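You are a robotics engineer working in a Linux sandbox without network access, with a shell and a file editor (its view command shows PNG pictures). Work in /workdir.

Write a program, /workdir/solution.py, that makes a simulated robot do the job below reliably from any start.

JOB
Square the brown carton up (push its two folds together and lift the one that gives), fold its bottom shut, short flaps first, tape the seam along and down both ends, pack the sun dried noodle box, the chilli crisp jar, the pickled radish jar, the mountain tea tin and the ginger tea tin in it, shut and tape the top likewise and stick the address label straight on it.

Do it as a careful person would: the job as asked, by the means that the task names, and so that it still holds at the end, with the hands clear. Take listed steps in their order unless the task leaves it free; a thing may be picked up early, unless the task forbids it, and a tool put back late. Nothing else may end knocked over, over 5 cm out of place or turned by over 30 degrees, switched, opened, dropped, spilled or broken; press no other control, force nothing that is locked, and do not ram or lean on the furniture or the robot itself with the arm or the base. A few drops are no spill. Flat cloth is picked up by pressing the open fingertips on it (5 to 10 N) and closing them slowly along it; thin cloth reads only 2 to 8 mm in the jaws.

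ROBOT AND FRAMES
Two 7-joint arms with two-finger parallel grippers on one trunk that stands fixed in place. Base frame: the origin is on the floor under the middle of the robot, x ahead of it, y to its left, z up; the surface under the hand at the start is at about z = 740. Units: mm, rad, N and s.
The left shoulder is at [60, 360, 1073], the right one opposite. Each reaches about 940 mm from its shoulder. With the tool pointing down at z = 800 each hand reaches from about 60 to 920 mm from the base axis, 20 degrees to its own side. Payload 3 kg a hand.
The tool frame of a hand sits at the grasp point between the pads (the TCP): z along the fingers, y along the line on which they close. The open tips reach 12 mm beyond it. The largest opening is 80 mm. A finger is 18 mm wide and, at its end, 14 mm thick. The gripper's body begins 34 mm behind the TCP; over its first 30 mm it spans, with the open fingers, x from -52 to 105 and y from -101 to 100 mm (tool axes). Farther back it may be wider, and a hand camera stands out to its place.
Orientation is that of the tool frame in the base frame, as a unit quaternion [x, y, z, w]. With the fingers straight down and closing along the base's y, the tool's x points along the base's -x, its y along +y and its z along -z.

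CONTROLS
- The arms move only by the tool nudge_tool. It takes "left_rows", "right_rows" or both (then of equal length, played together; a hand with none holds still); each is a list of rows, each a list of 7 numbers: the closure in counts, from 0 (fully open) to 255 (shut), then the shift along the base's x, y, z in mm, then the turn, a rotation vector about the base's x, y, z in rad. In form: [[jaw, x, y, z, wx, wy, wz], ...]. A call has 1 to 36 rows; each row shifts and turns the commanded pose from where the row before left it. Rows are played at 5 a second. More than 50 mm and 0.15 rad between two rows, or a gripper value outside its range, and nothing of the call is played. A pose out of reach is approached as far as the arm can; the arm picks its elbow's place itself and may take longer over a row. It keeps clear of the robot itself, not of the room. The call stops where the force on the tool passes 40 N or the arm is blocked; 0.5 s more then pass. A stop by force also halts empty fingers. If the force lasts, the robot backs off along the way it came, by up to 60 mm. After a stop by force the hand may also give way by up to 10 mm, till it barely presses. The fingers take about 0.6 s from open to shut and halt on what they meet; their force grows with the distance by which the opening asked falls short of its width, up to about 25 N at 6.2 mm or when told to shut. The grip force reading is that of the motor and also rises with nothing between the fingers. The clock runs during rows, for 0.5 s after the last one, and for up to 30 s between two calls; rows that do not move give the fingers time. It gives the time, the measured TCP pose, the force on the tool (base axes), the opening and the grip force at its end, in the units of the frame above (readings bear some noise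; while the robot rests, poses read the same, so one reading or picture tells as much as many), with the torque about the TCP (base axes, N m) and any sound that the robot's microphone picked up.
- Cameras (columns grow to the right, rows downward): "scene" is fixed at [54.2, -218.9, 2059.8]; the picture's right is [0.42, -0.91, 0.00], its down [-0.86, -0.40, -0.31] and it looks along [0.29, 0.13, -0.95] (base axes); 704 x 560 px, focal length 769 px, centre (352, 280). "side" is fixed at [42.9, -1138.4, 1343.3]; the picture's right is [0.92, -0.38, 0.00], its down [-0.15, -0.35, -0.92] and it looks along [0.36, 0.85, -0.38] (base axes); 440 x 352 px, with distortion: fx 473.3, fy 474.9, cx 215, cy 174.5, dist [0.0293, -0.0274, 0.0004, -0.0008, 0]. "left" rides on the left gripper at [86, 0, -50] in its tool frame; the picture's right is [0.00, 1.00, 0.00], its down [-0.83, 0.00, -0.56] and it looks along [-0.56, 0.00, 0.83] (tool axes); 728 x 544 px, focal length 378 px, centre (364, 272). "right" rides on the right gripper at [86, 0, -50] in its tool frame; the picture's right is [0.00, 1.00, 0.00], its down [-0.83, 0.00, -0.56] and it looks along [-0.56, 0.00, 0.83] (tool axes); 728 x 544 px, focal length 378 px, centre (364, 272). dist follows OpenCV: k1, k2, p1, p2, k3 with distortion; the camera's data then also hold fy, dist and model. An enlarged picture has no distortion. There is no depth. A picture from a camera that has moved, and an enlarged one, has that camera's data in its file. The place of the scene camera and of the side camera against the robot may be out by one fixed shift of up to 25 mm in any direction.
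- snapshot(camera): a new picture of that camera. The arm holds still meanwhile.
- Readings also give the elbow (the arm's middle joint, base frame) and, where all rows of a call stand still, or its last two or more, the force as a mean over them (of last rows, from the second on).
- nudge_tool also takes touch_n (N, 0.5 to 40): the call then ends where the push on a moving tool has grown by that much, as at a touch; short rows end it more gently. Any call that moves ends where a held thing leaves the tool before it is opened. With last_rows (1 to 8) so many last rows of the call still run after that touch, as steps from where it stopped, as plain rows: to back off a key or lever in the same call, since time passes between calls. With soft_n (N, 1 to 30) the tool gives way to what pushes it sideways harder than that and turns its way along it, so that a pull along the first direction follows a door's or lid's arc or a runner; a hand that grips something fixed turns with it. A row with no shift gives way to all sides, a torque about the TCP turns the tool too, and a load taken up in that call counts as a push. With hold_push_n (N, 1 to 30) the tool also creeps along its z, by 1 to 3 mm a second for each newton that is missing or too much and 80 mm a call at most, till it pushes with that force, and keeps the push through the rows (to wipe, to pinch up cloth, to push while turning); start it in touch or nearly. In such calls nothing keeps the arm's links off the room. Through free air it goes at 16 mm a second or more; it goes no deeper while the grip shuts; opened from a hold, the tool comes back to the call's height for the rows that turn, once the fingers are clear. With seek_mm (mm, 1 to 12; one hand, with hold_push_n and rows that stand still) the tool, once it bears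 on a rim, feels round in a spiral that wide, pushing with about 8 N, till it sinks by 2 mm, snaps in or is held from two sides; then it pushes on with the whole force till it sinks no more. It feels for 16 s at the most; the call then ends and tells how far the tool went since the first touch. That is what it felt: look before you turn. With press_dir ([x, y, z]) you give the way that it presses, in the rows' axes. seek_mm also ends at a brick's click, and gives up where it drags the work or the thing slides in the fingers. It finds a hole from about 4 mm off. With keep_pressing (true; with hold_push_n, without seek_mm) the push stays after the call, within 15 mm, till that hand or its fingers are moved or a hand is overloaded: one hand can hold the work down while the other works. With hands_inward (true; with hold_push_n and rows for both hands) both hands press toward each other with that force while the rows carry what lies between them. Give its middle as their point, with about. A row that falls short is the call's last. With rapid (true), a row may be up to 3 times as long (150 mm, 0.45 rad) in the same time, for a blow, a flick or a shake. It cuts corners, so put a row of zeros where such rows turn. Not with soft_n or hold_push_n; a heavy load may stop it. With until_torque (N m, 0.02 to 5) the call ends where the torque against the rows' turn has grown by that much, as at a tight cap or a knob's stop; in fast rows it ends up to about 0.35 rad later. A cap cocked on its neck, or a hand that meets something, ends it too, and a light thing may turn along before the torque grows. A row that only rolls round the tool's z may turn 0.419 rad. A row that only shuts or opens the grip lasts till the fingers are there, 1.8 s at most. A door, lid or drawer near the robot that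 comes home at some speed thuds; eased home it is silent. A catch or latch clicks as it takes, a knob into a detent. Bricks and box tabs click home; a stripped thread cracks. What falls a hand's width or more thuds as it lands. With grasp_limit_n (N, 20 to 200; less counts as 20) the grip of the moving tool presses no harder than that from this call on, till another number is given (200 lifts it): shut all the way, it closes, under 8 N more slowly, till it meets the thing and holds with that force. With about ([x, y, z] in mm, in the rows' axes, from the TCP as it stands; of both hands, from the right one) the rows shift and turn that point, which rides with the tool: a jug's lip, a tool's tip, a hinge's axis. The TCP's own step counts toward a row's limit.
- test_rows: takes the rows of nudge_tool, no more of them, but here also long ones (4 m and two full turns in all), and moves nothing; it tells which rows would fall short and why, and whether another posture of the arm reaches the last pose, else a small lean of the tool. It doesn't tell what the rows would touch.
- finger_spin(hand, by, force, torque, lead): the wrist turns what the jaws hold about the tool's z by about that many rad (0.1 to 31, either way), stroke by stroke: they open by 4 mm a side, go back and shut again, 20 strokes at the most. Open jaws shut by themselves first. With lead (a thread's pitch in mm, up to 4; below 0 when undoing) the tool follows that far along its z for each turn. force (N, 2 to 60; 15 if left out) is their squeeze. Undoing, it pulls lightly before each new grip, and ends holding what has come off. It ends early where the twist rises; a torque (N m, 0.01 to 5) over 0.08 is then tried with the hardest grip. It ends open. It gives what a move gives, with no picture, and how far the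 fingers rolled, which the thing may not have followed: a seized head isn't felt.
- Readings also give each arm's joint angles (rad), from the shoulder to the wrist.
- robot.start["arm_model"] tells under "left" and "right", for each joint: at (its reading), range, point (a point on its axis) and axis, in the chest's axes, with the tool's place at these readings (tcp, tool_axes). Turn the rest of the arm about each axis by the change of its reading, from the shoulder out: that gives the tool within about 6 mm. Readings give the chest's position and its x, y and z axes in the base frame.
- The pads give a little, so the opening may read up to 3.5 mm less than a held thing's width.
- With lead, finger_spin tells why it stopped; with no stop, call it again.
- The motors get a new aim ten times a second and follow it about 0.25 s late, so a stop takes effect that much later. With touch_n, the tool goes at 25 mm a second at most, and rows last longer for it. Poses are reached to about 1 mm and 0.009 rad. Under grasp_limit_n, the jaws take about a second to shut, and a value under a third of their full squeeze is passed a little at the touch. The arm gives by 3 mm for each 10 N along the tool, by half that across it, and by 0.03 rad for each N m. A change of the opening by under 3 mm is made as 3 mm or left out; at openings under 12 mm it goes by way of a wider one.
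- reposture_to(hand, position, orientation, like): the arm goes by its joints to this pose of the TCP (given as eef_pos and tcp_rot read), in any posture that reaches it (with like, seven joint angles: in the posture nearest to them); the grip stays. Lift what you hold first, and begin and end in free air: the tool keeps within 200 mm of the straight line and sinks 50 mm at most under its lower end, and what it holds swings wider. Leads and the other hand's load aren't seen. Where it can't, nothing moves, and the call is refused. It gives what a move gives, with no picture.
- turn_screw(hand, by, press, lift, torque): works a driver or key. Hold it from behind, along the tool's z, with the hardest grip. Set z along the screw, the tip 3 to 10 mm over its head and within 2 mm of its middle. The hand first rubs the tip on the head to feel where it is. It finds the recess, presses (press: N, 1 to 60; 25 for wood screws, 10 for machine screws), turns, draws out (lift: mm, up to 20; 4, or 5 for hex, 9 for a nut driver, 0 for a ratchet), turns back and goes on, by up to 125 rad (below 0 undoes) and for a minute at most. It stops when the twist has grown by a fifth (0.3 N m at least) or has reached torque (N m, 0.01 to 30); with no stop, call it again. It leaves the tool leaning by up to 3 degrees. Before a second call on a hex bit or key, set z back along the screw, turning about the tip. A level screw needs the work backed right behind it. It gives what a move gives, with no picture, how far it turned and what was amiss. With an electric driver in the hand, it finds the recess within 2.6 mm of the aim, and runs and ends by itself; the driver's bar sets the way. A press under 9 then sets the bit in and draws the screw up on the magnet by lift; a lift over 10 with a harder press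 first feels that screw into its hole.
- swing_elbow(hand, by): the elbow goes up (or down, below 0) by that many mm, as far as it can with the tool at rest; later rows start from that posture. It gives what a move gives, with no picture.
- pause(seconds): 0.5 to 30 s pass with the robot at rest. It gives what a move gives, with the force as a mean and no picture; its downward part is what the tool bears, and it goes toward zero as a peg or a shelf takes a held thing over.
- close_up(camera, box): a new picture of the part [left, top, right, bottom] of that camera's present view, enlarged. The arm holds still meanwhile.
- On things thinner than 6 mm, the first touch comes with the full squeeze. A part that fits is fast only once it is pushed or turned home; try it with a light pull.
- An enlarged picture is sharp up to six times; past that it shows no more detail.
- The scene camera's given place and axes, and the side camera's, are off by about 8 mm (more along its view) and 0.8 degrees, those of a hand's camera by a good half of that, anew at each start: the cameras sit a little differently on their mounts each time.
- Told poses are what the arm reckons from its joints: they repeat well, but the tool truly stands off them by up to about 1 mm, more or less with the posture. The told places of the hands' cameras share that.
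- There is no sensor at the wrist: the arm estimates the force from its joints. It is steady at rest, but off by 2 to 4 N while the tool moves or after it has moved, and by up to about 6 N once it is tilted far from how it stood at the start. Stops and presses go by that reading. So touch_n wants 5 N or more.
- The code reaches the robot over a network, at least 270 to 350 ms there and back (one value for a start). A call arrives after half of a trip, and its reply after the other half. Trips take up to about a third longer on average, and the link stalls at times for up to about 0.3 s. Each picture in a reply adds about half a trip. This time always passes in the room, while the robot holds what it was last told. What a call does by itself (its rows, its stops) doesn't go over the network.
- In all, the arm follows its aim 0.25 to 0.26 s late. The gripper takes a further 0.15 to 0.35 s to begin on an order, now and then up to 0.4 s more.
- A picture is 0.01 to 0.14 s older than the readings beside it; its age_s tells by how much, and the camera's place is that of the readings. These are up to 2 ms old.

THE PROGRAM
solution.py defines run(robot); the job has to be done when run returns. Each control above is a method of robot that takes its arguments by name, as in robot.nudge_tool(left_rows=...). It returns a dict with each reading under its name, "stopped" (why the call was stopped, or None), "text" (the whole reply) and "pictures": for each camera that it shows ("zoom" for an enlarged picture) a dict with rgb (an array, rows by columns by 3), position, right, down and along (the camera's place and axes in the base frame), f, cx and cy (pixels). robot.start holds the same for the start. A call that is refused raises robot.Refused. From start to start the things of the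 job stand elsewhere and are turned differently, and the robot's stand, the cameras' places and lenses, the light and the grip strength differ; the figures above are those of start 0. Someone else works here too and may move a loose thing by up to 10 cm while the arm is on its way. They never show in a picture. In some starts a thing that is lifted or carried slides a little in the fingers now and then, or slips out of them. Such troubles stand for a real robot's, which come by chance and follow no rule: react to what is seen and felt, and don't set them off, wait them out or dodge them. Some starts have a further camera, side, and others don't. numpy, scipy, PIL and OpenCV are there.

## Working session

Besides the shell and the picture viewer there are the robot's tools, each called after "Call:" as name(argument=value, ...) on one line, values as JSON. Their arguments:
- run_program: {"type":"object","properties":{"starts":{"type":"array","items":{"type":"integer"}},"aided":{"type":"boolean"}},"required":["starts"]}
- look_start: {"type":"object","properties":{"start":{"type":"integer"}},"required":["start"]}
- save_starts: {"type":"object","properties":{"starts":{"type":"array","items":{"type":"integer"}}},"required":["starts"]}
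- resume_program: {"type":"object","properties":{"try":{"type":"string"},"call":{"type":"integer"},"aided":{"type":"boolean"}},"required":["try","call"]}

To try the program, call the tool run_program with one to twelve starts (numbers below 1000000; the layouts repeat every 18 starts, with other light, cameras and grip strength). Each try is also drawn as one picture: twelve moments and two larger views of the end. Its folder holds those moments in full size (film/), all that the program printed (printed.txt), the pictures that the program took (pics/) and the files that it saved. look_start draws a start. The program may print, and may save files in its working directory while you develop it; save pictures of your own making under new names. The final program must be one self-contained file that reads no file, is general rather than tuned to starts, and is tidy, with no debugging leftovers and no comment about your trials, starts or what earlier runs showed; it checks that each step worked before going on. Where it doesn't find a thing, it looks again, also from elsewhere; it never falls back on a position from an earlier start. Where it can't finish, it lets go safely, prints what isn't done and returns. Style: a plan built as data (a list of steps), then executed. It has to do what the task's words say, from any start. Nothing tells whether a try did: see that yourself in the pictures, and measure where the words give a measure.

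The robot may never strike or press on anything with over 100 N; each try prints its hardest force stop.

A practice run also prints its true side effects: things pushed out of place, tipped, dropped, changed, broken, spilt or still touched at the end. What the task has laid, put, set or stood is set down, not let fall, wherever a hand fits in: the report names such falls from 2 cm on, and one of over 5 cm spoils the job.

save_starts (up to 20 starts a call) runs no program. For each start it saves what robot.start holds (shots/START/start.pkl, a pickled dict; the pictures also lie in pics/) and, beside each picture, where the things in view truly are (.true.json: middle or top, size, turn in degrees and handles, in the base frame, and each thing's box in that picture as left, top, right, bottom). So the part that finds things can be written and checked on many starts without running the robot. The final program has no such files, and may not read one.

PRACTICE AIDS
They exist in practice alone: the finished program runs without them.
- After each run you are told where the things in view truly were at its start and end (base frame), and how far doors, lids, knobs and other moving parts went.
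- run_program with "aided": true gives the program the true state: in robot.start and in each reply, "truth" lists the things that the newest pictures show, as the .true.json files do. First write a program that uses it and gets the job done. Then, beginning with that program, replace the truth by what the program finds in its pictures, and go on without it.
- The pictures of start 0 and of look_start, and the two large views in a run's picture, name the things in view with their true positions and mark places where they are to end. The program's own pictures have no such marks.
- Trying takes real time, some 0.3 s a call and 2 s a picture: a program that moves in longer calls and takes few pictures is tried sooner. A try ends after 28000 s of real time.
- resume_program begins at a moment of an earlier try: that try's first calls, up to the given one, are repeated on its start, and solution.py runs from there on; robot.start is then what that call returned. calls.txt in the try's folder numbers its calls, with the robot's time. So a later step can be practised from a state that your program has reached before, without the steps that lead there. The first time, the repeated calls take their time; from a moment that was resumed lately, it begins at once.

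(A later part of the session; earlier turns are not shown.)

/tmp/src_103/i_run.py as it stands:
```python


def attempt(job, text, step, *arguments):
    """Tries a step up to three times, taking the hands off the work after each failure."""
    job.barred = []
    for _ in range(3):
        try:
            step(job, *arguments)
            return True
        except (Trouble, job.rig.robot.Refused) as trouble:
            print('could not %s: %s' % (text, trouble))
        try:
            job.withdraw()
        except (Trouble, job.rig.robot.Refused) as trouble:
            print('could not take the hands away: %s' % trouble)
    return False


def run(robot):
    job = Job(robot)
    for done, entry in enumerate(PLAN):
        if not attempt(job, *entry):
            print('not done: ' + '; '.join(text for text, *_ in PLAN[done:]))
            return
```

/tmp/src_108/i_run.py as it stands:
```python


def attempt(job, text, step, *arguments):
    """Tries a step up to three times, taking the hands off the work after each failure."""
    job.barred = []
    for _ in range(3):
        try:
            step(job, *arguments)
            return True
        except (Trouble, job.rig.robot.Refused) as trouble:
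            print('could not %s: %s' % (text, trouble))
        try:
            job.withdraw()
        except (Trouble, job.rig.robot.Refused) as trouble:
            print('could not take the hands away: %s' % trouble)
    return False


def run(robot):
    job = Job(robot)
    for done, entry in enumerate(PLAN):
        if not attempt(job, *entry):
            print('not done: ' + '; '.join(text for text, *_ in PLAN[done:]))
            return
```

```bash
cd /workdir && cat src/i_run.py src/z_dev.py; cat dev/upto.py /tmp/d.sh; ls dev
```

```text
def attempt(job, text, step, *arguments):
    """Tries a step up to four times, taking the hands off the work after each failure."""
    job.barred = []
    for failures in range(4):
        try:
            if failures:
                job.review()
            step(job, *arguments)
            return True
        except (Trouble, job.rig.robot.Refused) as trouble:
            print('could not %s: %s' % (text, trouble))
        try:
            job.withdraw()
        except (Trouble, job.rig.robot.Refused) as trouble:
            print('could not take the hands away: %s' % trouble)
    return False


def run(robot):
    job = Job(robot)
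    for done, entry in enumerate(PLAN):
        if not attempt(job, *entry):
            print('not done: ' + '; '.join(text for text, *_ in PLAN[done:]))
            return


# ================================================================ development only
import pickle, time, sys
np.set_printoptions(precision=1, suppress=True, linewidth=200)
import builtins
LOGF = []
def print(*a, **k):
    if not LOGF: return builtins.print(*a, **k)
    builtins.print(*a, file=LOGF[0], flush=True); t = ' '.join(map(str, a))
    if t.startswith(('could not', '== end', '!')): builtins.print(JOB[0].rig.robot.n if JOB else '', t[:130])
class Spy:
    """counts the calls and prints one line for each"""
    def __init__(s, robot, n=0, loud=True):
        s.r = robot; s.n = n; s.Refused = robot.Refused; s.start = dict(robot.start); s.loud = loud; s.T = {}; s.at = 0
        if 'left_eef_pos' not in s.start: s.start.update(s.pause(seconds=0.5))
        if 'arm_model' not in s.start: s.start.update(ARM0)
    def __getattr__(s, name):
        def call(**kw):
            try: r = getattr(s.r, name)(**kw)
            except s.Refused as e:
                print('REFUSED', name, str(e)[:200]); raise
            s.n += 1
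            if 'truth' in r and r.get('pictures'): s.T = {**(s.T if name == 'snapshot' and s.n - s.at < 9 else {}), **{t['name']: t for t in r['truth']}}; s.at = s.n
            hands = [h for h in HANDS if h + '_rows' in kw or kw.get('hand') == h] if name != 'test_rows' else []
            extra = [l for l in r['text'].split('\n') if l and not l.startswith(('t:', 'left_', 'right_', 'chest', 'stops so far', 'hardest press', 'left joints', 'right joints', 'left joint', 'right joint'))] if hands else []
            extra = [e for e in extra if 'allow a turn' not in e and 'as much as was asked' not in e]
            if hands and (s.loud or extra):
                print('%3d' % s.n, ' | '.join('%s %s F%s w%.0f' % (h[0], np.round(r[h + '_eef_pos']).astype(int), np.round(r[h + '_force']).astype(int), r[h + '_grip_width']) for h in hands),
                      *([np.array(r[hands[0] + '_joint angles'])] if name == 'reposture_to' else []), *[e[:150] for e in extra])
            return r
        return call
def snap(rig, names=('wall', 'bottom'), cam='side', box=None, around=None, size=200):
    spy = rig.robot
    if around is not None:
        c = CAMS[cam]; d = vec(*around) - c['position']; z = d @ c['along']
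        u, v, r = c['cx'] + c['f'] * (d @ c['right']) / z, c['cy'] + c['f'] * (d @ c['down']) / z, c['f'] * size / z
        H, W = c['shape']; box = [int(max(0, u - r)), int(max(0, v - r * .8)), int(min(W, u + r)), int(min(H, v + r * .8))]
    spy.close_up(camera=cam, box=box) if box else spy.snapshot(camera=cam)
    out = []
    for n, t in sorted(spy.T.items()):
        if any(k in n for k in names) and 'leaflet' not in n:
            n = n.replace('brown carton ', '').replace(' flap', '').replace('bottom', 'b').replace(' top', ' t')
            out.append('%s %.0f' % (n, t['now']) if 'now' in t else '%s %s y%s t%s' % (n, t.get('centre', t.get('top')), t.get('yaw'), t.get('tilt')))
    print('%3d SNAP' % spy.n, '; '.join(out))
    return spy.T
_choose = Rig.choose
_prepare = Rig.prepare
def choose(self, variants, touching=WORK, floor=-np.inf, enough=0.35):
    self.last = r = _choose(self, variants, touching, floor, enough); return r
def prepare(self, variants, touching=WORK):
    try: return _prepare(self, variants, touching)
    finally:
        if touching and self.last[0] < 0.15: print('    score %.2f #%s' % self.last[:2])
Rig.choose, Rig.prepare = choose, prepare
_travel = Rig.travel
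def travel(self, hand, pose, goal):
    sc = self.route(hand, goal, self.outline(OTHER[hand]))[0]
    if sc < 0.2: print('    route %s %.2f' % (hand, sc))
    _travel(self, hand, pose, goal)
Rig.travel = travel
TRUE = {'noodle box': 'sun dried noodle box', 'chilli jar': 'chilli crisp jar', 'radish jar': 'pickled radish jar', 'mountain tin': 'mountain tea tin', 'ginger tin': 'ginger tea tin', 'label': 'address label'}
def true_pose(T, name):
    if name == 'gun' and 'red tape gun' in T and T['red tape gun'].get('handles'): t = T['red tape gun']; return stand(*t['handles'][0][:2], t['yaw']) @ shift(130.2, 27.3)
    if name == 'flat' and 'brown carton' in T: t = T['brown carton']; return stand(*t['centre'][:2], t['yaw'] + 90) @ shift(0, -70)
    if TRUE.get(name) in T: t = T[TRUE[name]]; return stand(*t['centre'][:2], t['yaw'] + 90 * (name == 'label'))
_track = Job.track
def track(self, views, name, least=0):
    old = self.at[name]; seen = _track(self, views, name, least); out = []
    P = true_pose(self.rig.robot.T, name)
    if seen and distance(old, self.at[name]) > 8: out.append('%s moved %.0f' % (name, distance(old, self.at[name])))
    if not seen and not least: out.append('%s unseen' % name)
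    if P is not None:
        d = np.linalg.inv(P) @ self.at[name]; a = wrap(yaw_of(d), KINDS[name].period) * (KINDS[name].period > 10)
        if np.hypot(*d[:2, 3]) > (12 if least else 3) or abs(a) > (15 if least else 3): out.append('%s%s off %.0f %.0f %.0f' % (name, '' if seen else ' (unseen)', *d[:2, 3], a))
    if out: print('%3d track:' % self.rig.robot.n, '; '.join(out))
    return seen
Job.track = track
_find_carton = find_carton
def find_carton(eyes, views, shape, guess, doubt):
    s = _find_carton(eyes, views, shape, guess, doubt); spy = JOB[0].rig.robot; T = spy.T; true = ''
    if 'brown carton' in T and 'brown carton back wall' in T:
        f, k = vec(*T['brown carton']['centre']), vec(*T['brown carton back wall']['centre'])
        true = 'true %s %.1f %s' % ((f + k) / 2, wrap(T['brown carton']['yaw'] - 90, 180), {n[13:-5]: round(t['now']) for n, t in sorted(T.items()) if 'now' in t and 'brown' in n})
    print('%3d carton' % spy.n, guess[:3], '->', s.values, 's%.2f' % s.support, true)
    if KEEP: pickle.dump((eyes.mount, [v.raw for v in views], guess, tuple(s), T), open('see%03d.pkl' % spy.n, 'wb'))
    return s
_view = View.__init__
def view(self, hand, picture):
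    _view(self, hand, picture); self.raw = hand, {**picture, 'rgb': cv2.imencode('.png', picture['rgb'])[1]}
View.__init__ = view
JOB, KEEP = [], True
def state(job):
    return pickle.dumps(({k: v for k, v in vars(job).items() if k not in ('rig', 'eyes', 'views', 'held')}, job.eyes.mount, job.rig.things, job.rig.jaws, job.rig.loads, job.rig.robot.n))
def begin(robot):
    global CAMS, FIRST
    LOGF.append(open('log.txt', 'w'))
    if not STATES:
        job, FIRST = Job(Spy(robot, 0, True)), 0
        CAMS = {c: {**p, 'position': np.array(p['position']), 'shape': p['rgb'].shape[:2]} for c, p in robot.start['pictures'].items() if c in ('side', 'scene')}
    else:
        spy = Spy(robot, 0, True); blob, FIRST, CAMS = STATES[min(STATES, key=lambda t: abs(t - spy.start['t']))]
        own, mount, things, jaws, loads, n = pickle.loads(blob); spy.n += n; job = Job(spy)
        vars(job).update({k: v for k, v in own.items() if k in vars(job)}); job.eyes.mount, job.rig.things, job.rig.jaws, job.rig.loads = mount, things, jaws, loads
    JOB.append(job); return job
def steps(job, first=None, last=99):
    for k, (text, step, *args) in list(enumerate(PLAN))[FIRST if first is None else first:last + 1]:
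        open('state%02d.pkl' % k, 'wb').write(state(job)); t0 = time.process_time()
        print('== %d %s (call %d)' % (k, text, job.rig.robot.n))
        if not attempt(job, text, step, *args): return False
        if k > 9 and step is not pack or k == 18: shot(job)
        if time.process_time() - t0 > 60: print('   cpu %.0f' % (time.process_time() - t0))
    open('state%02d.pkl' % (k + 1), 'wb').write(state(job)); print('== end (call %d)' % job.rig.robot.n)
    return True
_withdraw = Job.withdraw
def shot(job, names=('zzz',)):
    snap(job.rig, names, 'side' if 'side' in CAMS else 'scene', around=(480, -30, 790) if job.carton is None else job.carton[:3, 3], size=330)
def withdraw(job):
    print('   at', {h[0]: (job.rig.pose(h)[:3, 3].round().tolist(), job.rig.width(h)) for h in HANDS}); shot(job); _withdraw(job)
Job.withdraw = withdraw
def watch(job, names=('wall',), cam='side', around=None, size=220, only=None):
    """a picture after each move"""
    rig = job.rig; rig.robot.loud = True; plain = rig.nudge; count = [0]
    def nudge(move):
        try: return plain(move)
        finally:
            low = min(rig.aim[h][2, 3] for h in move.ways) < 1000
            if low and (only is None or count[0] in only): snap(rig, names, cam, around=around, size=size)
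            count[0] += low
    rig.nudge = nudge
"""upto(n, k): the dry job of layout n before step k, cached"""
exec(open('/workdir/dev/st.py').read())
import os
def upto(n, k, fresh=False):
    global rig
    job = world(n); first = 1
    for j in range(k, 1, -1):
        f = f'/tmp/dry_{n}_{j}.pkl'
        if os.path.exists(f) and not fresh:
            own, job.rig.things = pickle.load(open(f, 'rb')); vars(job).update(own); first = j; break
    for j in range(first, k):
        text, step, *args = PLAN[j]; (_draw if step is draw_out_noodles else step)(job, *args)
        pickle.dump(({a: v for a, v in vars(job).items() if a not in ('rig', 'eyes', 'views', 'held')}, job.rig.things), open(f'/tmp/dry_{n}_{j+1}.pkl', 'wb'))
    rig = job.rig; return job
def table(job, tasks, poses, names):
    print('pose', names)
    for p in poses:
        if job.inset(apply(p, [(-72, 0, 0), (0, 104, 0), (0, -104, 0)])) > 8:
            print('%4d %4d %4d ' % (*p[:2, 3], round(yaw_of(p))), ' '.join('%5.2f' % job.ease([t], p, -0.5, 0.3) for t in tasks), flush=True)
cd /workdir; OMP_NUM_THREADS=1 timeout 560 python3 dev/dry.py 99 "$@" 2>&1 | cut -c1-900
base.py
bk.py
col.py
collect.py
dry.py
ed.py
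fold.py
geo.py
gun.py
k2.py
kin.py
lay.py
layouts.py
mk.py
mont.py
off.py
pic.py
pl.py
scan2.py
scan_fold.py
scan_joint.py
scan_tape.py
see.py
show.sh
sq.py
st.py
test_survey.py
tip.py
top.py
upto.py
```

```bash
cd /workdir && python3 dev/mk.py - 99 && python3 -c "import ast;ast.parse(open('solution.py').read())"
```

```text
(no output)
```

Call:
run_program(starts=[72,73,75,76,78,81,83,85], aided=true)

```text
start 72: the program ran to its end; ended at 1516 s after 722 calls; force stops 0; side effects: none; picture: runs/113_start72/film.png
truly, at the start (base frame, mm): sun dried noodle box middle [630.0, -60.0, 760.0], turned -90.0 degrees; brown carton inside top [348.0, -98.0, 813.0], turned -92.0 degrees; chilli crisp jar middle [352.0, 164.0, 772.0], turned -162.0 degrees; pickled radish jar middle [342.0, 55.0, 772.0], turned -111.0 degrees; mountain tea tin middle [447.0, 148.0, 774.0], turned 173.0 degrees; ginger tea tin middle [443.0, 70.0, 774.0], turned 177.0 degrees; address label middle [592.0, 90.0, 815.0], turned -78.0 degrees; carton leaflet middle [769.0, -215.0, 873.0], turned -91.0 degrees; label feeder middle [625.0, 97.0, 777.0], turned -78.0 degrees; brown carton back top flap middle [470.0, -241.0, 751.0], turned to 0.0 degrees (shut 90.0, open 0.0); brown carton front top flap middle [474.0, -102.0, 742.0], turned to 0.0 degrees (shut 90.0, open 0.0); brown carton left top flap middle [471.0, -71.0, 748.0], turned to 0.0 degrees (shut 90.0, open 0.0); red tape gun middle [435.0, -411.0, 769.0], turned -3.0 degrees; brown carton back wall middle [386.0, -239.0, 751.0], turned to 178.0 degrees (shut 90.0, open 0.0); brown carton right wall middle [385.0, -269.0, 744.0], turned to 2.0 degrees (shut 90.0, open 0.0); brown carton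 left wall middle [391.0, -69.0, 748.0], turned to 2.0 degrees (shut 90.0, open 0.0)
truly, at the end (base frame, mm): brown carton middle [494.0, -186.0, 790.0], turned -91.0 degrees; sun dried noodle box middle [434.0, -506.0, 760.0], turned 0.0 degrees; brown carton inside top [422.0, -185.0, 748.0], turned -91.0 degrees; chilli crisp jar middle [343.0, 165.0, 772.0], turned -159.0 degrees; pickled radish jar middle [308.0, 116.0, 772.0], turned -98.0 degrees; mountain tea tin middle [502.0, 165.0, 774.0], turned -180.0 degrees; ginger tea tin middle [473.0, 104.0, 774.0], turned 180.0 degrees; address label middle [592.0, 90.0, 815.0], turned -78.0 degrees; brown carton right top flap middle [420.0, -320.0, 845.0], turned to -72.7 degrees (shut 90.0, open 0.0)
truly, parts that move: brown carton back top flap turns from 90 (shut) to 0 (open) degrees: 0 at the start, -130.5 to 1.4 on the way, -67.7 at the end; brown carton front top flap turns from 90 (shut) to 0 (open) degrees: 0 at the start, -129.8 to 1 on the way, -67.3 at the end; brown carton left top flap turns from 90 (shut) to 0 (open) degrees: 0 at the start, -140.8 to 0 on the way, -73.4 at the end; brown carton back wall turns from 90 (shut) to 0 (open) degrees: 178 at the start, 45.2 to 178 on the way, 89.7 at the end; brown carton right wall turns from 90 (shut) to 0 (open) degrees: 2 at the start, 2 to 134.8 on the way, 90.3 at the end; brown carton left wall turns from 90 (shut) to 0 (open) degrees: 2 at the start, 2 to 134.8 on the way, 90.3 at the end; brown carton back bottom flap turns from 90 (shut) to 0 (open) degrees: 0 at the start, -2 to 90.3 on the way, 90.2 at the end; brown carton right bottom flap turns from 90 (shut) to 0 (open) degrees: -0 at the start, -0 to 112 on the way, 89.9 at the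 end
71 could not put the goods aside: stopped in row 4 (right hand): the held thing left the tool; the commanded pose is now the measured
123 could not put the goods aside: stopped in row 2 (right hand): the held thing left the tool; the commanded pose is now the measured
628 could not pack the noodle box: the noodle box is not to be seen
658 could not pack the noodle box: the noodle box is not to be seen
688 could not pack the noodle box: the noodle box is not to be seen
718 could not pack the noodle box: the noodle box is not to be seen

start 73: the program ran to its end; ended at 2082 s after 934 calls; force stops 0; side effects: none; picture: runs/113_start73/film.png
truly, at the start (base frame, mm): brown carton middle [565.0, -150.0, 742.0], turned -90.0 degrees; sun dried noodle box middle [730.0, -110.0, 760.0], turned -90.0 degrees; brown carton inside top [523.0, -150.0, 813.0], turned -90.0 degrees; chilli crisp jar middle [495.0, 115.0, 772.0], turned -81.0 degrees; pickled radish jar middle [449.0, 25.0, 772.0], turned 164.0 degrees; mountain tea tin middle [408.0, 99.0, 774.0], turned 171.0 degrees; ginger tea tin middle [581.0, 39.0, 774.0], turned 17.0 degrees; address label middle [673.0, 48.0, 815.0], turned -90.0 degrees; label feeder middle [706.0, 48.0, 777.0], turned -90.0 degrees; brown carton back wall middle [565.0, -290.0, 751.0], turned to 178.0 degrees (shut 90.0, open 0.0); brown carton right wall middle [565.0, -320.0, 744.0], turned to 2.0 degrees (shut 90.0, open 0.0); red tape gun middle [594.0, -484.0, 769.0], turned 0.0 degrees; brown carton back top flap middle [649.0, -290.0, 751.0], turned to 0.0 degrees (shut 90.0, open 0.0); brown carton right bottom flap middle [485.0, -320.0, 744.0], turned to -0.0 degrees (shut 90.0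, open 0.0); brown carton back bottom flap middle [481.0, -290.0, 751.0], turned to 0.0 degrees (shut 90.0, open 0.0); brown carton front top flap middle [649.0, -150.0, 742.0], turned to 0.0 degrees (shut 90.0, open 0.0)
truly, at the end (base frame, mm): brown carton middle [506.0, -226.0, 790.0], turned -120.0 degrees; sun dried noodle box middle [443.0, -191.0, 763.0], turned -30.0 degrees; brown carton inside top [444.0, -191.0, 748.0], turned -120.0 degrees; chilli crisp jar middle [447.0, -250.0, 779.0], turned -172.0 degrees; pickled radish jar middle [391.0, -217.0, 779.0], turned -167.0 degrees; mountain tea tin middle [497.0, -166.0, 781.0], turned 151.0 degrees; ginger tea tin middle [441.0, -133.0, 781.0], turned -30.0 degrees; address label middle [470.0, -210.0, 840.0], turned 150.0 degrees; brown carton right top flap middle [376.0, -308.0, 826.0], turned to -103.2 degrees (shut 90.0, open 0.0)
truly, parts that move: brown carton back wall turns from 90 (shut) to 0 (open) degrees: 178 at the start, 45.1 to 178 on the way, 89.5 at the end; brown carton right wall turns from 90 (shut) to 0 (open) degrees: 2 at the start, 2 to 134.9 on the way, 90.5 at the end; brown carton back top flap turns from 90 (shut) to 0 (open) degrees: 0 at the start, -130.1 to 90.4 on the way, 90.2 at the end; brown carton right bottom flap turns from 90 (shut) to 0 (open) degrees: -0 at the start, -0 to 111.9 on the way, 89.7 at the end; brown carton back bottom flap turns from 90 (shut) to 0 (open) degrees: 0 at the start, -1.7 to 90.4 on the way, 90 at the end; brown carton front top flap turns from 90 (shut) to 0 (open) degrees: 0 at the start, -129.5 to 90.4 on the way, 90.3 at the end; brown carton front bottom flap turns from 90 (shut) to 0 (open) degrees: 0 at the start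, -2.6 to 90.4 on the way, 90 at the end; brown carton left bottom flap turns from 90 (shut) to 0 (open) degrees: 0 at the start, 0 to 112 on the way, 89.7 at the end
934 == end (call 934)

start 75: the program ran to its end; ended at 1474 s after 728 calls; force stops 0; side effects: none; picture: runs/113_start75/film.png
truly, at the start (base frame, mm): brown carton middle [495.0, -97.0, 742.0], turned -66.0 degrees; sun dried noodle box middle [680.0, -68.0, 760.0], turned -90.0 degrees; brown carton inside top [457.0, -114.0, 813.0], turned -66.0 degrees; chilli crisp jar middle [430.0, 178.0, 772.0], turned 123.0 degrees; pickled radish jar middle [360.0, -23.0, 772.0], turned -60.0 degrees; mountain tea tin middle [528.0, 86.0, 774.0], turned -168.0 degrees; ginger tea tin middle [404.0, 58.0, 774.0], turned 87.0 degrees; address label middle [638.0, 90.0, 815.0], turned -87.0 degrees; red tape gun middle [527.0, -414.0, 769.0], turned -2.0 degrees; brown carton back bottom flap middle [476.0, -259.0, 751.0], turned to 0.0 degrees (shut 90.0, open 0.0); brown carton right bottom flap middle [492.0, -284.0, 744.0], turned to -0.0 degrees (shut 90.0, open 0.0); brown carton back wall middle [552.0, -224.0, 751.0], turned to 178.0 degrees (shut 90.0, open 0.0); brown carton back top flap middle [629.0, -190.0, 751.0], turned to 0.0 degrees (shut 90.0, open 0.0); label feeder middle [671.0, 92.0, 777.0], turned -87.0 degrees; brown carton front bottom flap middle [419.0, -131.0, 742.0], turned to 0.0 degrees (shut 90.0, open 0.0); brown carton left bottom flap middle [410.0, -102.0, 748.0], turned to 0.0 degrees (shut 90.0, open 0.0)
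truly, at the end (base frame, mm): brown carton middle [513.0, -208.0, 790.0], turned -90.0 degrees; sun dried noodle box middle [523.0, -506.0, 760.0], turned 0.0 degrees; brown carton inside top [441.0, -208.0, 748.0], turned -90.0 degrees; chilli crisp jar middle [514.0, 116.0, 772.0], turned 123.0 degrees; pickled radish jar middle [363.0, 164.0, 772.0], turned -56.0 degrees; mountain tea tin middle [563.0, 165.0, 774.0], turned -180.0 degrees; ginger tea tin middle [343.0, 106.0, 774.0], turned 90.0 degrees; address label middle [638.0, 90.0, 815.0], turned -87.0 degrees; brown carton right top flap middle [440.0, -341.0, 845.0], turned to -72.8 degrees (shut 90.0, open 0.0)
truly, parts that move: brown carton back bottom flap turns from 90 (shut) to 0 (open) degrees: 0 at the start, -1.9 to 90.3 on the way, 90.2 at the end; brown carton right bottom flap turns from 90 (shut) to 0 (open) degrees: -0 at the start, -0 to 110.8 on the way, 89.9 at the end; brown carton back wall turns from 90 (shut) to 0 (open) degrees: 178 at the start, 45 to 178 on the way, 87.5 at the end; brown carton back top flap turns from 90 (shut) to 0 (open) degrees: 0 at the start, -131.4 to 1.4 on the way, -68.3 at the end; brown carton front bottom flap turns from 90 (shut) to 0 (open) degrees: 0 at the start, -1.7 to 90.4 on the way, 90.2 at the end; brown carton left bottom flap turns from 90 (shut) to 0 (open) degrees: 0 at the start, 0 to 111.4 on the way, 89.9 at the end; brown carton left top flap turns from 90 (shut) to 0 (open) degrees: 0 at the start, -139.2 to 0 on the way, -72.5 at the end; brown carton front top flap turns from 90 (shut) to 0 (open) degrees: 0 at the start, -128.6 to 1.9 on the way, -66.8 at the end
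250 could not put the noodle box aside: stopped in row 5 (right hand): the held thing left the tool; the commanded pose is now the mea
631 could not pack the noodle box: the noodle box is not to be seen
662 could not pack the noodle box: the noodle box is not to be seen
693 could not pack the noodle box: the noodle box is not to be seen
724 could not pack the noodle box: the noodle box is not to be seen

start 76: the program ran to its end; ended at 2318 s after 1046 calls; force stops 0; side effects: none; picture: runs/113_start76/film.png
truly, at the start (base frame, mm): brown carton middle [411.0, -126.0, 742.0], turned -100.0 degrees; sun dried noodle box middle [628.0, -54.0, 760.0], turned -91.0 degrees; brown carton inside top [369.0, -118.0, 813.0], turned -100.0 degrees; chilli crisp jar middle [488.0, 75.0, 772.0], turned 105.0 degrees; pickled radish jar middle [291.0, 139.0, 772.0], turned -105.0 degrees; mountain tea tin middle [332.0, 52.0, 774.0], turned 162.0 degrees; ginger tea tin middle [406.0, 42.0, 774.0], turned 166.0 degrees; address label middle [636.0, 86.0, 815.0], turned -90.0 degrees; carton leaflet middle [774.0, -200.0, 873.0], turned -90.0 degrees; label feeder middle [669.0, 86.0, 777.0], turned -90.0 degrees; brown carton back top flap middle [469.0, -278.0, 751.0], turned to 0.0 degrees (shut 90.0, open 0.0); brown carton right top flap middle [460.0, -307.0, 744.0], turned to -0.0 degrees (shut 90.0, open 0.0); red tape gun middle [449.0, -443.0, 769.0], turned -3.0 degrees; brown carton front top flap middle [493.0, -140.0, 742.0], turned to 0.0 degrees (shut 90.0, open 0.0); brown carton back wall middle [387.0, -263.0, 751.0], turned to 178.0 degrees (shut 90.0, open 0.0); brown carton right wall middle [381.0, -293.0, 744.0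], turned to 2.0 degrees (shut 90.0, open 0.0)
truly, at the end (base frame, mm): brown carton middle [487.0, -199.0, 790.0], turned -103.0 degrees; sun dried noodle box middle [417.0, -182.0, 763.0], turned -14.0 degrees; brown carton inside top [417.0, -183.0, 748.0], turned -103.0 degrees; chilli crisp jar middle [437.0, -236.0, 779.0], turned 90.0 degrees; pickled radish jar middle [374.0, -222.0, 779.0], turned 0.0 degrees; mountain tea tin middle [462.0, -144.0, 781.0], turned 168.0 degrees; ginger tea tin middle [397.0, -127.0, 781.0], turned 164.0 degrees; address label middle [451.0, -190.0, 840.0], turned -14.0 degrees; red tape gun middle [453.0, -445.0, 769.0], turned -2.0 degrees
truly, parts that move: brown carton back top flap turns from 90 (shut) to 0 (open) degrees: 0 at the start, -130.1 to 90.4 on the way, 90.2 at the end; brown carton right top flap turns from 90 (shut) to 0 (open) degrees: -0 at the start, -140.3 to 104.3 on the way, 89.9 at the end; brown carton front top flap turns from 90 (shut) to 0 (open) degrees: 0 at the start, -128.8 to 90.4 on the way, 90.2 at the end; brown carton back wall turns from 90 (shut) to 0 (open) degrees: 178 at the start, 45 to 178 on the way, 89 at the end; brown carton right wall turns from 90 (shut) to 0 (open) degrees: 2 at the start, 2 to 135 on the way, 91 at the end; brown carton back bottom flap turns from 90 (shut) to 0 (open) degrees: 0 at the start, -2 to 90.3 on the way, 90 at the end; brown carton right bottom flap turns from 90 (shut) to 0 (open) degrees: -0 at the start, -0 to 112 on the way, 89.7 at the end; brown carton front bottom flap turns from 90 (shut) to 0 (open) degrees: 0 at the start, -1.1 to 90.4 on the way, 90 at the end
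86 could not put the goods aside: stopped in row 4 (right hand): the held thing left the tool; the commanded pose is now the measured
813 could not fold the long top flaps: the jaws do not hold what they should
1046 == end (call 1046)

start 78: the program ran to its end; ended at 1911 s after 891 calls; force stops 0; side effects: none; picture: runs/113_start78/film.png
truly, at the start (base frame, mm): brown carton middle [468.0, -113.0, 742.0], turned -70.0 degrees; sun dried noodle box middle [630.0, -60.0, 760.0], turned -90.0 degrees; brown carton inside top [428.0, -128.0, 813.0], turned -70.0 degrees; chilli crisp jar middle [330.0, 44.0, 772.0], turned 72.0 degrees; pickled radish jar middle [370.0, 162.0, 772.0], turned 112.0 degrees; mountain tea tin middle [488.0, 137.0, 774.0], turned -91.0 degrees; ginger tea tin middle [418.0, 45.0, 774.0], turned -45.0 degrees; address label middle [619.0, 108.0, 815.0], turned -92.0 degrees; brown carton back wall middle [516.0, -245.0, 751.0], turned to 178.0 degrees (shut 90.0, open 0.0); brown carton back bottom flap middle [437.0, -273.0, 751.0], turned to 0.0 degrees (shut 90.0, open 0.0); label feeder middle [652.0, 106.0, 777.0], turned -92.0 degrees; brown carton right bottom flap middle [451.0, -300.0, 744.0], turned to -0.0 degrees (shut 90.0, open 0.0); brown carton back top flap middle [594.0, -216.0, 751.0], turned to 0.0 degrees (shut 90.0, open 0.0); red tape gun middle [469.0, -430.0, 769.0], turned 8.0 degrees; carton leaflet middle [774.0, -200.0, 873.0], turned -90.0 degrees; brown carton front bottom flap middle [389.0, -142.0, 742.0], turned to 0.0 degrees (shut 90.0, open 0.0)
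truly, at the end (base frame, mm): brown carton middle [484.0, -227.0, 790.0], turned -94.0 degrees; sun dried noodle box middle [414.0, -222.0, 763.0], turned -5.0 degrees; brown carton inside top [412.0, -222.0, 748.0], turned -94.0 degrees; chilli crisp jar middle [442.0, -274.0, 779.0], turned -21.0 degrees; pickled radish jar middle [378.0, -268.0, 779.0], turned 137.0 degrees; mountain tea tin middle [448.0, -176.0, 781.0], turned -4.0 degrees; ginger tea tin middle [386.0, -172.0, 781.0], turned -4.0 degrees; address label middle [619.0, 108.0, 815.0], turned -92.0 degrees; brown carton right top flap middle [407.0, -295.0, 856.0], turned to 53.2 degrees (shut 90.0, open 0.0); brown carton back top flap middle [329.0, -215.0, 872.0], turned to -18.4 degrees (shut 90.0, open 0.0)
truly, parts that move: brown carton back wall turns from 90 (shut) to 0 (open) degrees: 178 at the start, 45 to 178 on the way, 89.8 at the end; brown carton back bottom flap turns from 90 (shut) to 0 (open) degrees: 0 at the start, -2 to 90.3 on the way, 90 at the end; brown carton right bottom flap turns from 90 (shut) to 0 (open) degrees: -0 at the start, -0.1 to 112.9 on the way, 89.7 at the end; brown carton back top flap turns from 90 (shut) to 0 (open) degrees: 0 at the start, -129.2 to 1.6 on the way, -18.4 at the end; brown carton front bottom flap turns from 90 (shut) to 0 (open) degrees: 0 at the start, -1.3 to 90.4 on the way, 90 at the end; brown carton left wall turns from 90 (shut) to 0 (open) degrees: 2 at the start, 2 to 135 on the way, 90.2 at the end; brown carton left top flap turns from 90 (shut) to 0 (open) degrees: 0 at the start, -147.4 to 0 on the way, -76.1 at the end; brown carton left bottom flap turns from 90 (shut) to 0 (open) degrees: 0 at the start, 0 to 110.6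 on the way, 89.7 at the end
707 could not fold the short top flaps: out of reach
785 could not fold the long top flaps: the jaws do not hold what they should
822 could not fold the long top flaps: the carton is not to be seen as it should be
855 could not fold the long top flaps: the carton is not to be seen as it should be
888 could not fold the long top flaps: the carton is not to be seen as it should be

start 81: the program ran to its end; ended at 1321 s after 640 calls; force stops 0; side effects: none; picture: runs/113_start81/film.png
truly, at the start (base frame, mm): brown carton middle [490.0, -132.0, 742.0], turned -86.0 degrees; sun dried noodle box middle [683.0, -73.0, 760.0], turned -94.0 degrees; brown carton inside top [448.0, -135.0, 813.0], turned -86.0 degrees; chilli crisp jar middle [424.0, 100.0, 772.0], turned 54.0 degrees; pickled radish jar middle [342.0, 143.0, 772.0], turned -86.0 degrees; mountain tea tin middle [522.0, 133.0, 774.0], turned 115.0 degrees; ginger tea tin middle [531.0, 22.0, 774.0], turned -75.0 degrees; address label middle [625.0, 107.0, 815.0], turned -87.0 degrees; brown carton back top flap middle [582.0, -267.0, 751.0], turned to 0.0 degrees (shut 90.0, open 0.0); brown carton back wall middle [499.0, -272.0, 751.0], turned to 178.0 degrees (shut 90.0, open 0.0); brown carton front top flap middle [574.0, -127.0, 742.0], turned to 0.0 degrees (shut 90.0, open 0.0); carton leaflet middle [824.0, -200.0, 873.0], turned -90.0 degrees; brown carton left top flap middle [568.0, -97.0, 748.0], turned to 0.0 degrees (shut 90.0, open 0.0); brown carton right wall middle [501.0, -302.0, 744.0], turned to 2.0 degrees (shut 90.0, open 0.0); brown carton left wall middle [488.0, -102.0, 748.0], turned to 2.0 degrees (shut 90.0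, open 0.0); brown carton back bottom flap middle [415.0, -277.0, 751.0], turned to 0.0 degrees (shut 90.0, open 0.0)
truly, at the end (base frame, mm): brown carton middle [516.0, -209.0, 790.0], turned -91.0 degrees; sun dried noodle box middle [423.0, -505.0, 760.0], turned -180.0 degrees; brown carton inside top [444.0, -208.0, 748.0], turned -91.0 degrees; chilli crisp jar middle [424.0, 100.0, 772.0], turned 54.0 degrees; pickled radish jar middle [342.0, 143.0, 772.0], turned -86.0 degrees; mountain tea tin middle [532.0, 166.0, 774.0], turned 90.0 degrees; ginger tea tin middle [354.0, 66.0, 774.0], turned -90.0 degrees; address label middle [625.0, 107.0, 815.0], turned -87.0 degrees; brown carton right top flap middle [441.0, -341.0, 845.0], turned to -72.4 degrees (shut 90.0, open 0.0)
truly, parts that move: brown carton back top flap turns from 90 (shut) to 0 (open) degrees: 0 at the start, -130.1 to 1.4 on the way, -67.4 at the end; brown carton back wall turns from 90 (shut) to 0 (open) degrees: 178 at the start, 45 to 178 on the way, 87.9 at the end; brown carton front top flap turns from 90 (shut) to 0 (open) degrees: 0 at the start, -129.9 to 1.4 on the way, -67.3 at the end; brown carton left top flap turns from 90 (shut) to 0 (open) degrees: 0 at the start, -140.1 to 0 on the way, -72.7 at the end; brown carton right wall turns from 90 (shut) to 0 (open) degrees: 2 at the start, 2 to 135 on the way, 92.1 at the end; brown carton left wall turns from 90 (shut) to 0 (open) degrees: 2 at the start, 2 to 135 on the way, 92.1 at the end; brown carton back bottom flap turns from 90 (shut) to 0 (open) degrees: 0 at the start, -2 to 90.4 on the way, 90.2 at the end; brown carton left bottom flap turns from 90 (shut) to 0 (open) degrees: 0 at the start, 0 to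 111.4 on the way, 89.9 at the end
63 could not put the goods aside: the jaws do not hold what they should
543 could not pack the noodle box: the noodle box is not to be seen
574 could not pack the noodle box: the noodle box is not to be seen
605 could not pack the noodle box: the noodle box is not to be seen
636 could not pack the noodle box: the noodle box is not to be seen

start 83: the program ran to its end; ended at 1005 s after 458 calls; force stops 0; side effects: none; picture: runs/113_start83/film.png
truly, at the start (base frame, mm): sun dried noodle box middle [630.0, -44.0, 760.0], turned -90.0 degrees; brown carton inside top [336.0, -52.0, 813.0], turned -90.0 degrees; chilli crisp jar middle [311.0, 208.0, 772.0], turned -33.0 degrees; pickled radish jar middle [332.0, 111.0, 772.0], turned 99.0 degrees; mountain tea tin middle [460.0, 185.0, 774.0], turned -88.0 degrees; ginger tea tin middle [518.0, 116.0, 774.0], turned -79.0 degrees; address label middle [625.0, 143.0, 815.0], turned -86.0 degrees; carton leaflet middle [774.0, -150.0, 873.0], turned -90.0 degrees; label feeder middle [658.0, 145.0, 777.0], turned -86.0 degrees; brown carton back top flap middle [462.0, -192.0, 751.0], turned to 0.0 degrees (shut 90.0, open 0.0); brown carton right top flap middle [458.0, -222.0, 744.0], turned to -0.0 degrees (shut 90.0, open 0.0); red tape gun middle [500.0, -369.0, 769.0], turned 7.0 degrees; brown carton front top flap middle [461.0, -52.0, 742.0], turned to 0.0 degrees (shut 90.0, open 0.0); brown carton left top flap middle [457.0, -22.0, 748.0], turned to 0.0 degrees (shut 90.0, open 0.0); brown carton back wall middle [378.0, -192.0, 751.0], turned to 178.0 degrees (shut 90.0, open 0.0); brown carton right wall middle [378.0, -222.0, 744.0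], turned to 2.0 degrees (shut 90.0, open 0.0)
truly, at the end (base frame, mm): brown carton middle [339.0, -109.0, 859.0], turned -113.0 degrees; sun dried noodle box middle [314.0, -346.0, 760.0], turned -90.0 degrees; brown carton inside top [406.0, -137.0, 901.0], turned -113.0 degrees; chilli crisp jar middle [311.0, 208.0, 772.0], turned -33.0 degrees; pickled radish jar middle [296.0, 139.0, 772.0], turned 99.0 degrees; mountain tea tin middle [495.0, 168.0, 774.0], turned -90.0 degrees; ginger tea tin middle [556.0, 210.0, 774.0], turned 90.0 degrees; address label middle [625.0, 143.0, 815.0], turned -86.0 degrees; brown carton right bottom flap middle [380.0, -198.0, 905.0], turned to 87.0 degrees (shut 90.0, open 0.0); brown carton right wall middle [366.0, -231.0, 859.0], turned to 89.7 degrees (shut 90.0, open 0.0)
truly, parts that move: brown carton back top flap turns from 90 (shut) to 0 (open) degrees: 0 at the start, 0 to 1.3 on the way, 1.3 at the end; brown carton right top flap turns from 90 (shut) to 0 (open) degrees: -0 at the start, -0 to -0 on the way, -0 at the end; brown carton front top flap turns from 90 (shut) to 0 (open) degrees: 0 at the start, -0.1 to 1.3 on the way, 1.2 at the end; brown carton left top flap turns from 90 (shut) to 0 (open) degrees: 0 at the start, 0 to 0 on the way, 0 at the end; brown carton back wall turns from 90 (shut) to 0 (open) degrees: 178 at the start, 45 to 178 on the way, 90.3 at the end; brown carton right wall turns from 90 (shut) to 0 (open) degrees: 2 at the start, 2 to 135 on the way, 89.7 at the end; brown carton back bottom flap turns from 90 (shut) to 0 (open) degrees: 0 at the start, -1.6 to 88.3 on the way, 51.1 at the end; brown carton right bottom flap turns from 90 (shut) to 0 (open) degrees: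 -0 at the start, -0 to 112.1 on the way, 87 at the end
366 could not fold the long bottom flaps: the carton is not to be seen as it should be
396 could not fold the long bottom flaps: the carton is not to be seen as it should be
426 could not fold the long bottom flaps: the carton is not to be seen as it should be
456 could not fold the long bottom flaps: the carton is not to be seen as it should be

start 85: the program ran to its end; ended at 1364 s after 647 calls; force stops 0; side effects: none; picture: runs/113_start85/film.png
truly, at the start (base frame, mm): sun dried noodle box middle [630.0, -60.0, 760.0], turned -90.0 degrees; brown carton inside top [361.0, -142.0, 813.0], turned -76.0 degrees; chilli crisp jar middle [332.0, 138.0, 772.0], turned -99.0 degrees; pickled radish jar middle [329.0, 38.0, 772.0], turned 91.0 degrees; mountain tea tin middle [403.0, 62.0, 774.0], turned 83.0 degrees; ginger tea tin middle [481.0, 42.0, 774.0], turned -121.0 degrees; address label middle [608.0, 105.0, 815.0], turned -87.0 degrees; label feeder middle [641.0, 107.0, 777.0], turned -87.0 degrees; red tape gun middle [491.0, -420.0, 769.0], turned 13.0 degrees; brown carton back top flap middle [518.0, -246.0, 751.0], turned to 0.0 degrees (shut 90.0, open 0.0); brown carton back wall middle [437.0, -267.0, 751.0], turned to 178.0 degrees (shut 90.0, open 0.0); brown carton right wall middle [444.0, -296.0, 744.0], turned to 2.0 degrees (shut 90.0, open 0.0); carton leaflet middle [774.0, -200.0, 873.0], turned -90.0 degrees; brown carton back bottom flap middle [356.0, -288.0, 751.0], turned to 0.0 degrees (shut 90.0, open 0.0); brown carton right bottom flap middle [367.0, -316.0, 744.0], turned to -0.0 degrees (shut 90.0, open 0.0); brown carton front top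 flap middle [483.0, -111.0, 742.0], turned to 0.0 degrees (shut 90.0, open 0.0)
truly, at the end (base frame, mm): brown carton middle [495.0, -224.0, 790.0], turned -99.0 degrees; sun dried noodle box middle [554.0, -506.0, 760.0], turned 180.0 degrees; brown carton inside top [424.0, -213.0, 748.0], turned -99.0 degrees; chilli crisp jar middle [332.0, 138.0, 772.0], turned -99.0 degrees; pickled radish jar middle [292.0, 37.0, 772.0], turned 91.0 degrees; mountain tea tin middle [392.0, 158.0, 774.0], turned 89.0 degrees; ginger tea tin middle [504.0, 126.0, 774.0], turned -90.0 degrees; address label middle [608.0, 105.0, 815.0], turned -87.0 degrees; brown carton right top flap middle [403.0, -346.0, 844.0], turned to -74.6 degrees (shut 90.0, open 0.0)
truly, parts that move: brown carton back top flap turns from 90 (shut) to 0 (open) degrees: 0 at the start, -129 to 1.3 on the way, -67 at the end; brown carton back wall turns from 90 (shut) to 0 (open) degrees: 178 at the start, 45 to 178 on the way, 88.5 at the end; brown carton right wall turns from 90 (shut) to 0 (open) degrees: 2 at the start, 2 to 135 on the way, 91.5 at the end; brown carton back bottom flap turns from 90 (shut) to 0 (open) degrees: 0 at the start, -1.8 to 90.3 on the way, 90.2 at the end; brown carton right bottom flap turns from 90 (shut) to 0 (open) degrees: -0 at the start, -0 to 112.6 on the way, 89.9 at the end; brown carton front top flap turns from 90 (shut) to 0 (open) degrees: 0 at the start, -129.3 to 1.3 on the way, -67.1 at the end; brown carton left top flap turns from 90 (shut) to 0 (open) degrees: 0 at the start, -137.7 to 0 on the way, -71.8 at the end; brown carton left bottom flap turns from 90 (shut) to 0 (open) degrees: 0 at the start, 0 to 110.4 on the way, 89.9 at the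 end
550 could not pack the noodle box: the noodle box is not to be seen
581 could not pack the noodle box: the noodle box is not to be seen
612 could not pack the noodle box: the noodle box is not to be seen
643 could not pack the noodle box: the noodle box is not to be seen
```

```bash
cd /workdir && sed -n '/== 14/,$p' runs/113_start72/log.txt | head -60 | cut -c1-220
```

```text
== 14 pack the noodle box (call 611)
   packed noodle box 0.0
612 r [ 433 -507 1090] F[2 1 1] w80 [-0.4 -0.5  0.   2.5 -0.   1.1 -0.4]
613 r [ 433 -506 1090] F[2 1 1] w80
614 r [ 432 -506  892] F[1 0 0] w80
615 track: noodle box unseen
616 r [ 433 -506 1090] F[ 0  2 -1] w80
617 r [ 371 -591 1052] F[0 0 1] w80 [ 0.3 -0.7 -0.8  2.6 -0.6  1.1 -0.7]
618 r [ 370 -582  963] F[0 1 0] w80 [ 0.6 -0.9 -1.2  2.7 -0.9  1.1 -0.8]
619 r [ 369 -582  964] F[1 2 1] w80
620 track: radish jar (unseen) off 3 -15 -0
620 track: noodle box unseen
620 track: noodle box unseen
621 r [ 369 -581 1091] F[2 1 0] w80
622 r [ 369 -582  964] F[1 0 0] w80 [ 0.6 -0.9 -1.2  2.7 -0.9  1.1 -0.8]
623 r [ 369 -582  964] F[2 1 0] w80
624 track: radish jar (unseen) off 3 -15 -0
624 track: noodle box unseen
624 track: noodle box unseen
625 r [ 370 -581 1090] F[2 1 1] w80
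626 r [ 416 -603  963] F[1 1 0] w80 [ 0.8 -0.8 -1.3  2.5 -0.9  1.1 -1.3]
627 r [ 416 -603  964] F[1 1 0] w80
628 track: radish jar (unseen) off 3 -15 -0
628 track: noodle box unseen
628 track: noodle box unseen
could not pack the noodle box: the noodle box is not to be seen
   at {'l': ([310.0, 550.0, 1170.0], 79.6), 'r': ([416.0, -603.0, 964.0], 80.1)}
629 SNAP 
630 r [ 415 -603 1091] F[1 2 1] w80
631 r [ 318 -559 1169] F[2 0 0] w80 [-0.1 -0.9 -0.4  2.5 -0.3  1.5 -0.5]
632 r [ 310 -550 1170] F[0 2 0] w80 [-0.2 -0.9 -0.4  2.5 -0.3  1.5 -0.4]
633 l [ 411   58 1158] F[0 1 0] w80 [ 0.7 -0.3  0.   2.2 -0.   1.3  0. ]
634 l [ 324  -66 1136] F[2 1 0] w80 [ 0.9 -0.2  0.1  2.1  0.   1.2  0.1]
635 l [ 324  -67 1137] F[2 1 0] w80
637 l [ 384  473 1181] F[2 0 1] w80 [ 0.  -0.7 -0.3  2.4 -0.2  1.4 -0.3]
638 l [ 310  550 1170] F[2 0 1] w80 [-0.2 -0.9 -0.4  2.5 -0.3  1.5 -0.4]
639 r [ 324 -303 1137] F[0 0 0] w80 [ 0.  -1.   0.1  2.7  0.1  1.4 -0.8]
640 r [ 325 -303 1136] F[1 0 0] w80
641 track: radish jar off 3 -15 -0
641 carton [ 423.6 -184.9   -1.3] -> [ 423.7 -184.8   -1.3   73.9   73.    71.7   68.3] s0.78 true [ 422.5 -184.5  790. ] -1.0 {'back bottom': 90, 'back top': -68, 'back': 90, 'front top': -67, 'left bottom': 90, 'left t
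   packed noodle box 0.0
642 r [ 433 -507 1090] F[1 1 1] w80 [-0.4 -0.5 -0.   2.5  0.   1.1 -0.4]
643 r [ 433 -506 1090] F[1 0 1] w80
644 r [ 433 -505  893] F[0 1 0] w80
645 track: noodle box unseen
646 r [ 432 -505 1091] F[1 1 0] w80
647 r [ 371 -590 1052] F[-1  1  0] w80 [ 0.2 -0.7 -0.8  2.6 -0.6  1.1 -0.7]
648 r [ 369 -582  963] F[0 1 0] w80 [ 0.6 -0.9 -1.2  2.7 -0.9  1.1 -0.8]
649 r [ 369 -582  964] F[0 1 0] w80
650 track: radish jar (unseen) off 3 -15 -0
650 track: noodle box unseen
650 track: noodle box unseen
651 r [ 370 -582 1090] F[ 2  1 -2] w80
652 r [ 369 -582  964] F[2 1 1] w80 [ 0.6 -0.9 -1.2  2.7 -0.9  1.1 -0.8]
653 r [ 369 -582  964] F[2 2 0] w80
654 track: radish jar (unseen) off 3 -15 -0
654 track: noodle box unseen
654 track: noodle box unseen
655 r [ 369 -581 1090] F[ 1  1 -1] w80
656 r [ 416 -603  964] F[1 2 1] w80 [ 0.8 -0.8 -1.3  2.5 -0.9  1.1 -1.3]
```

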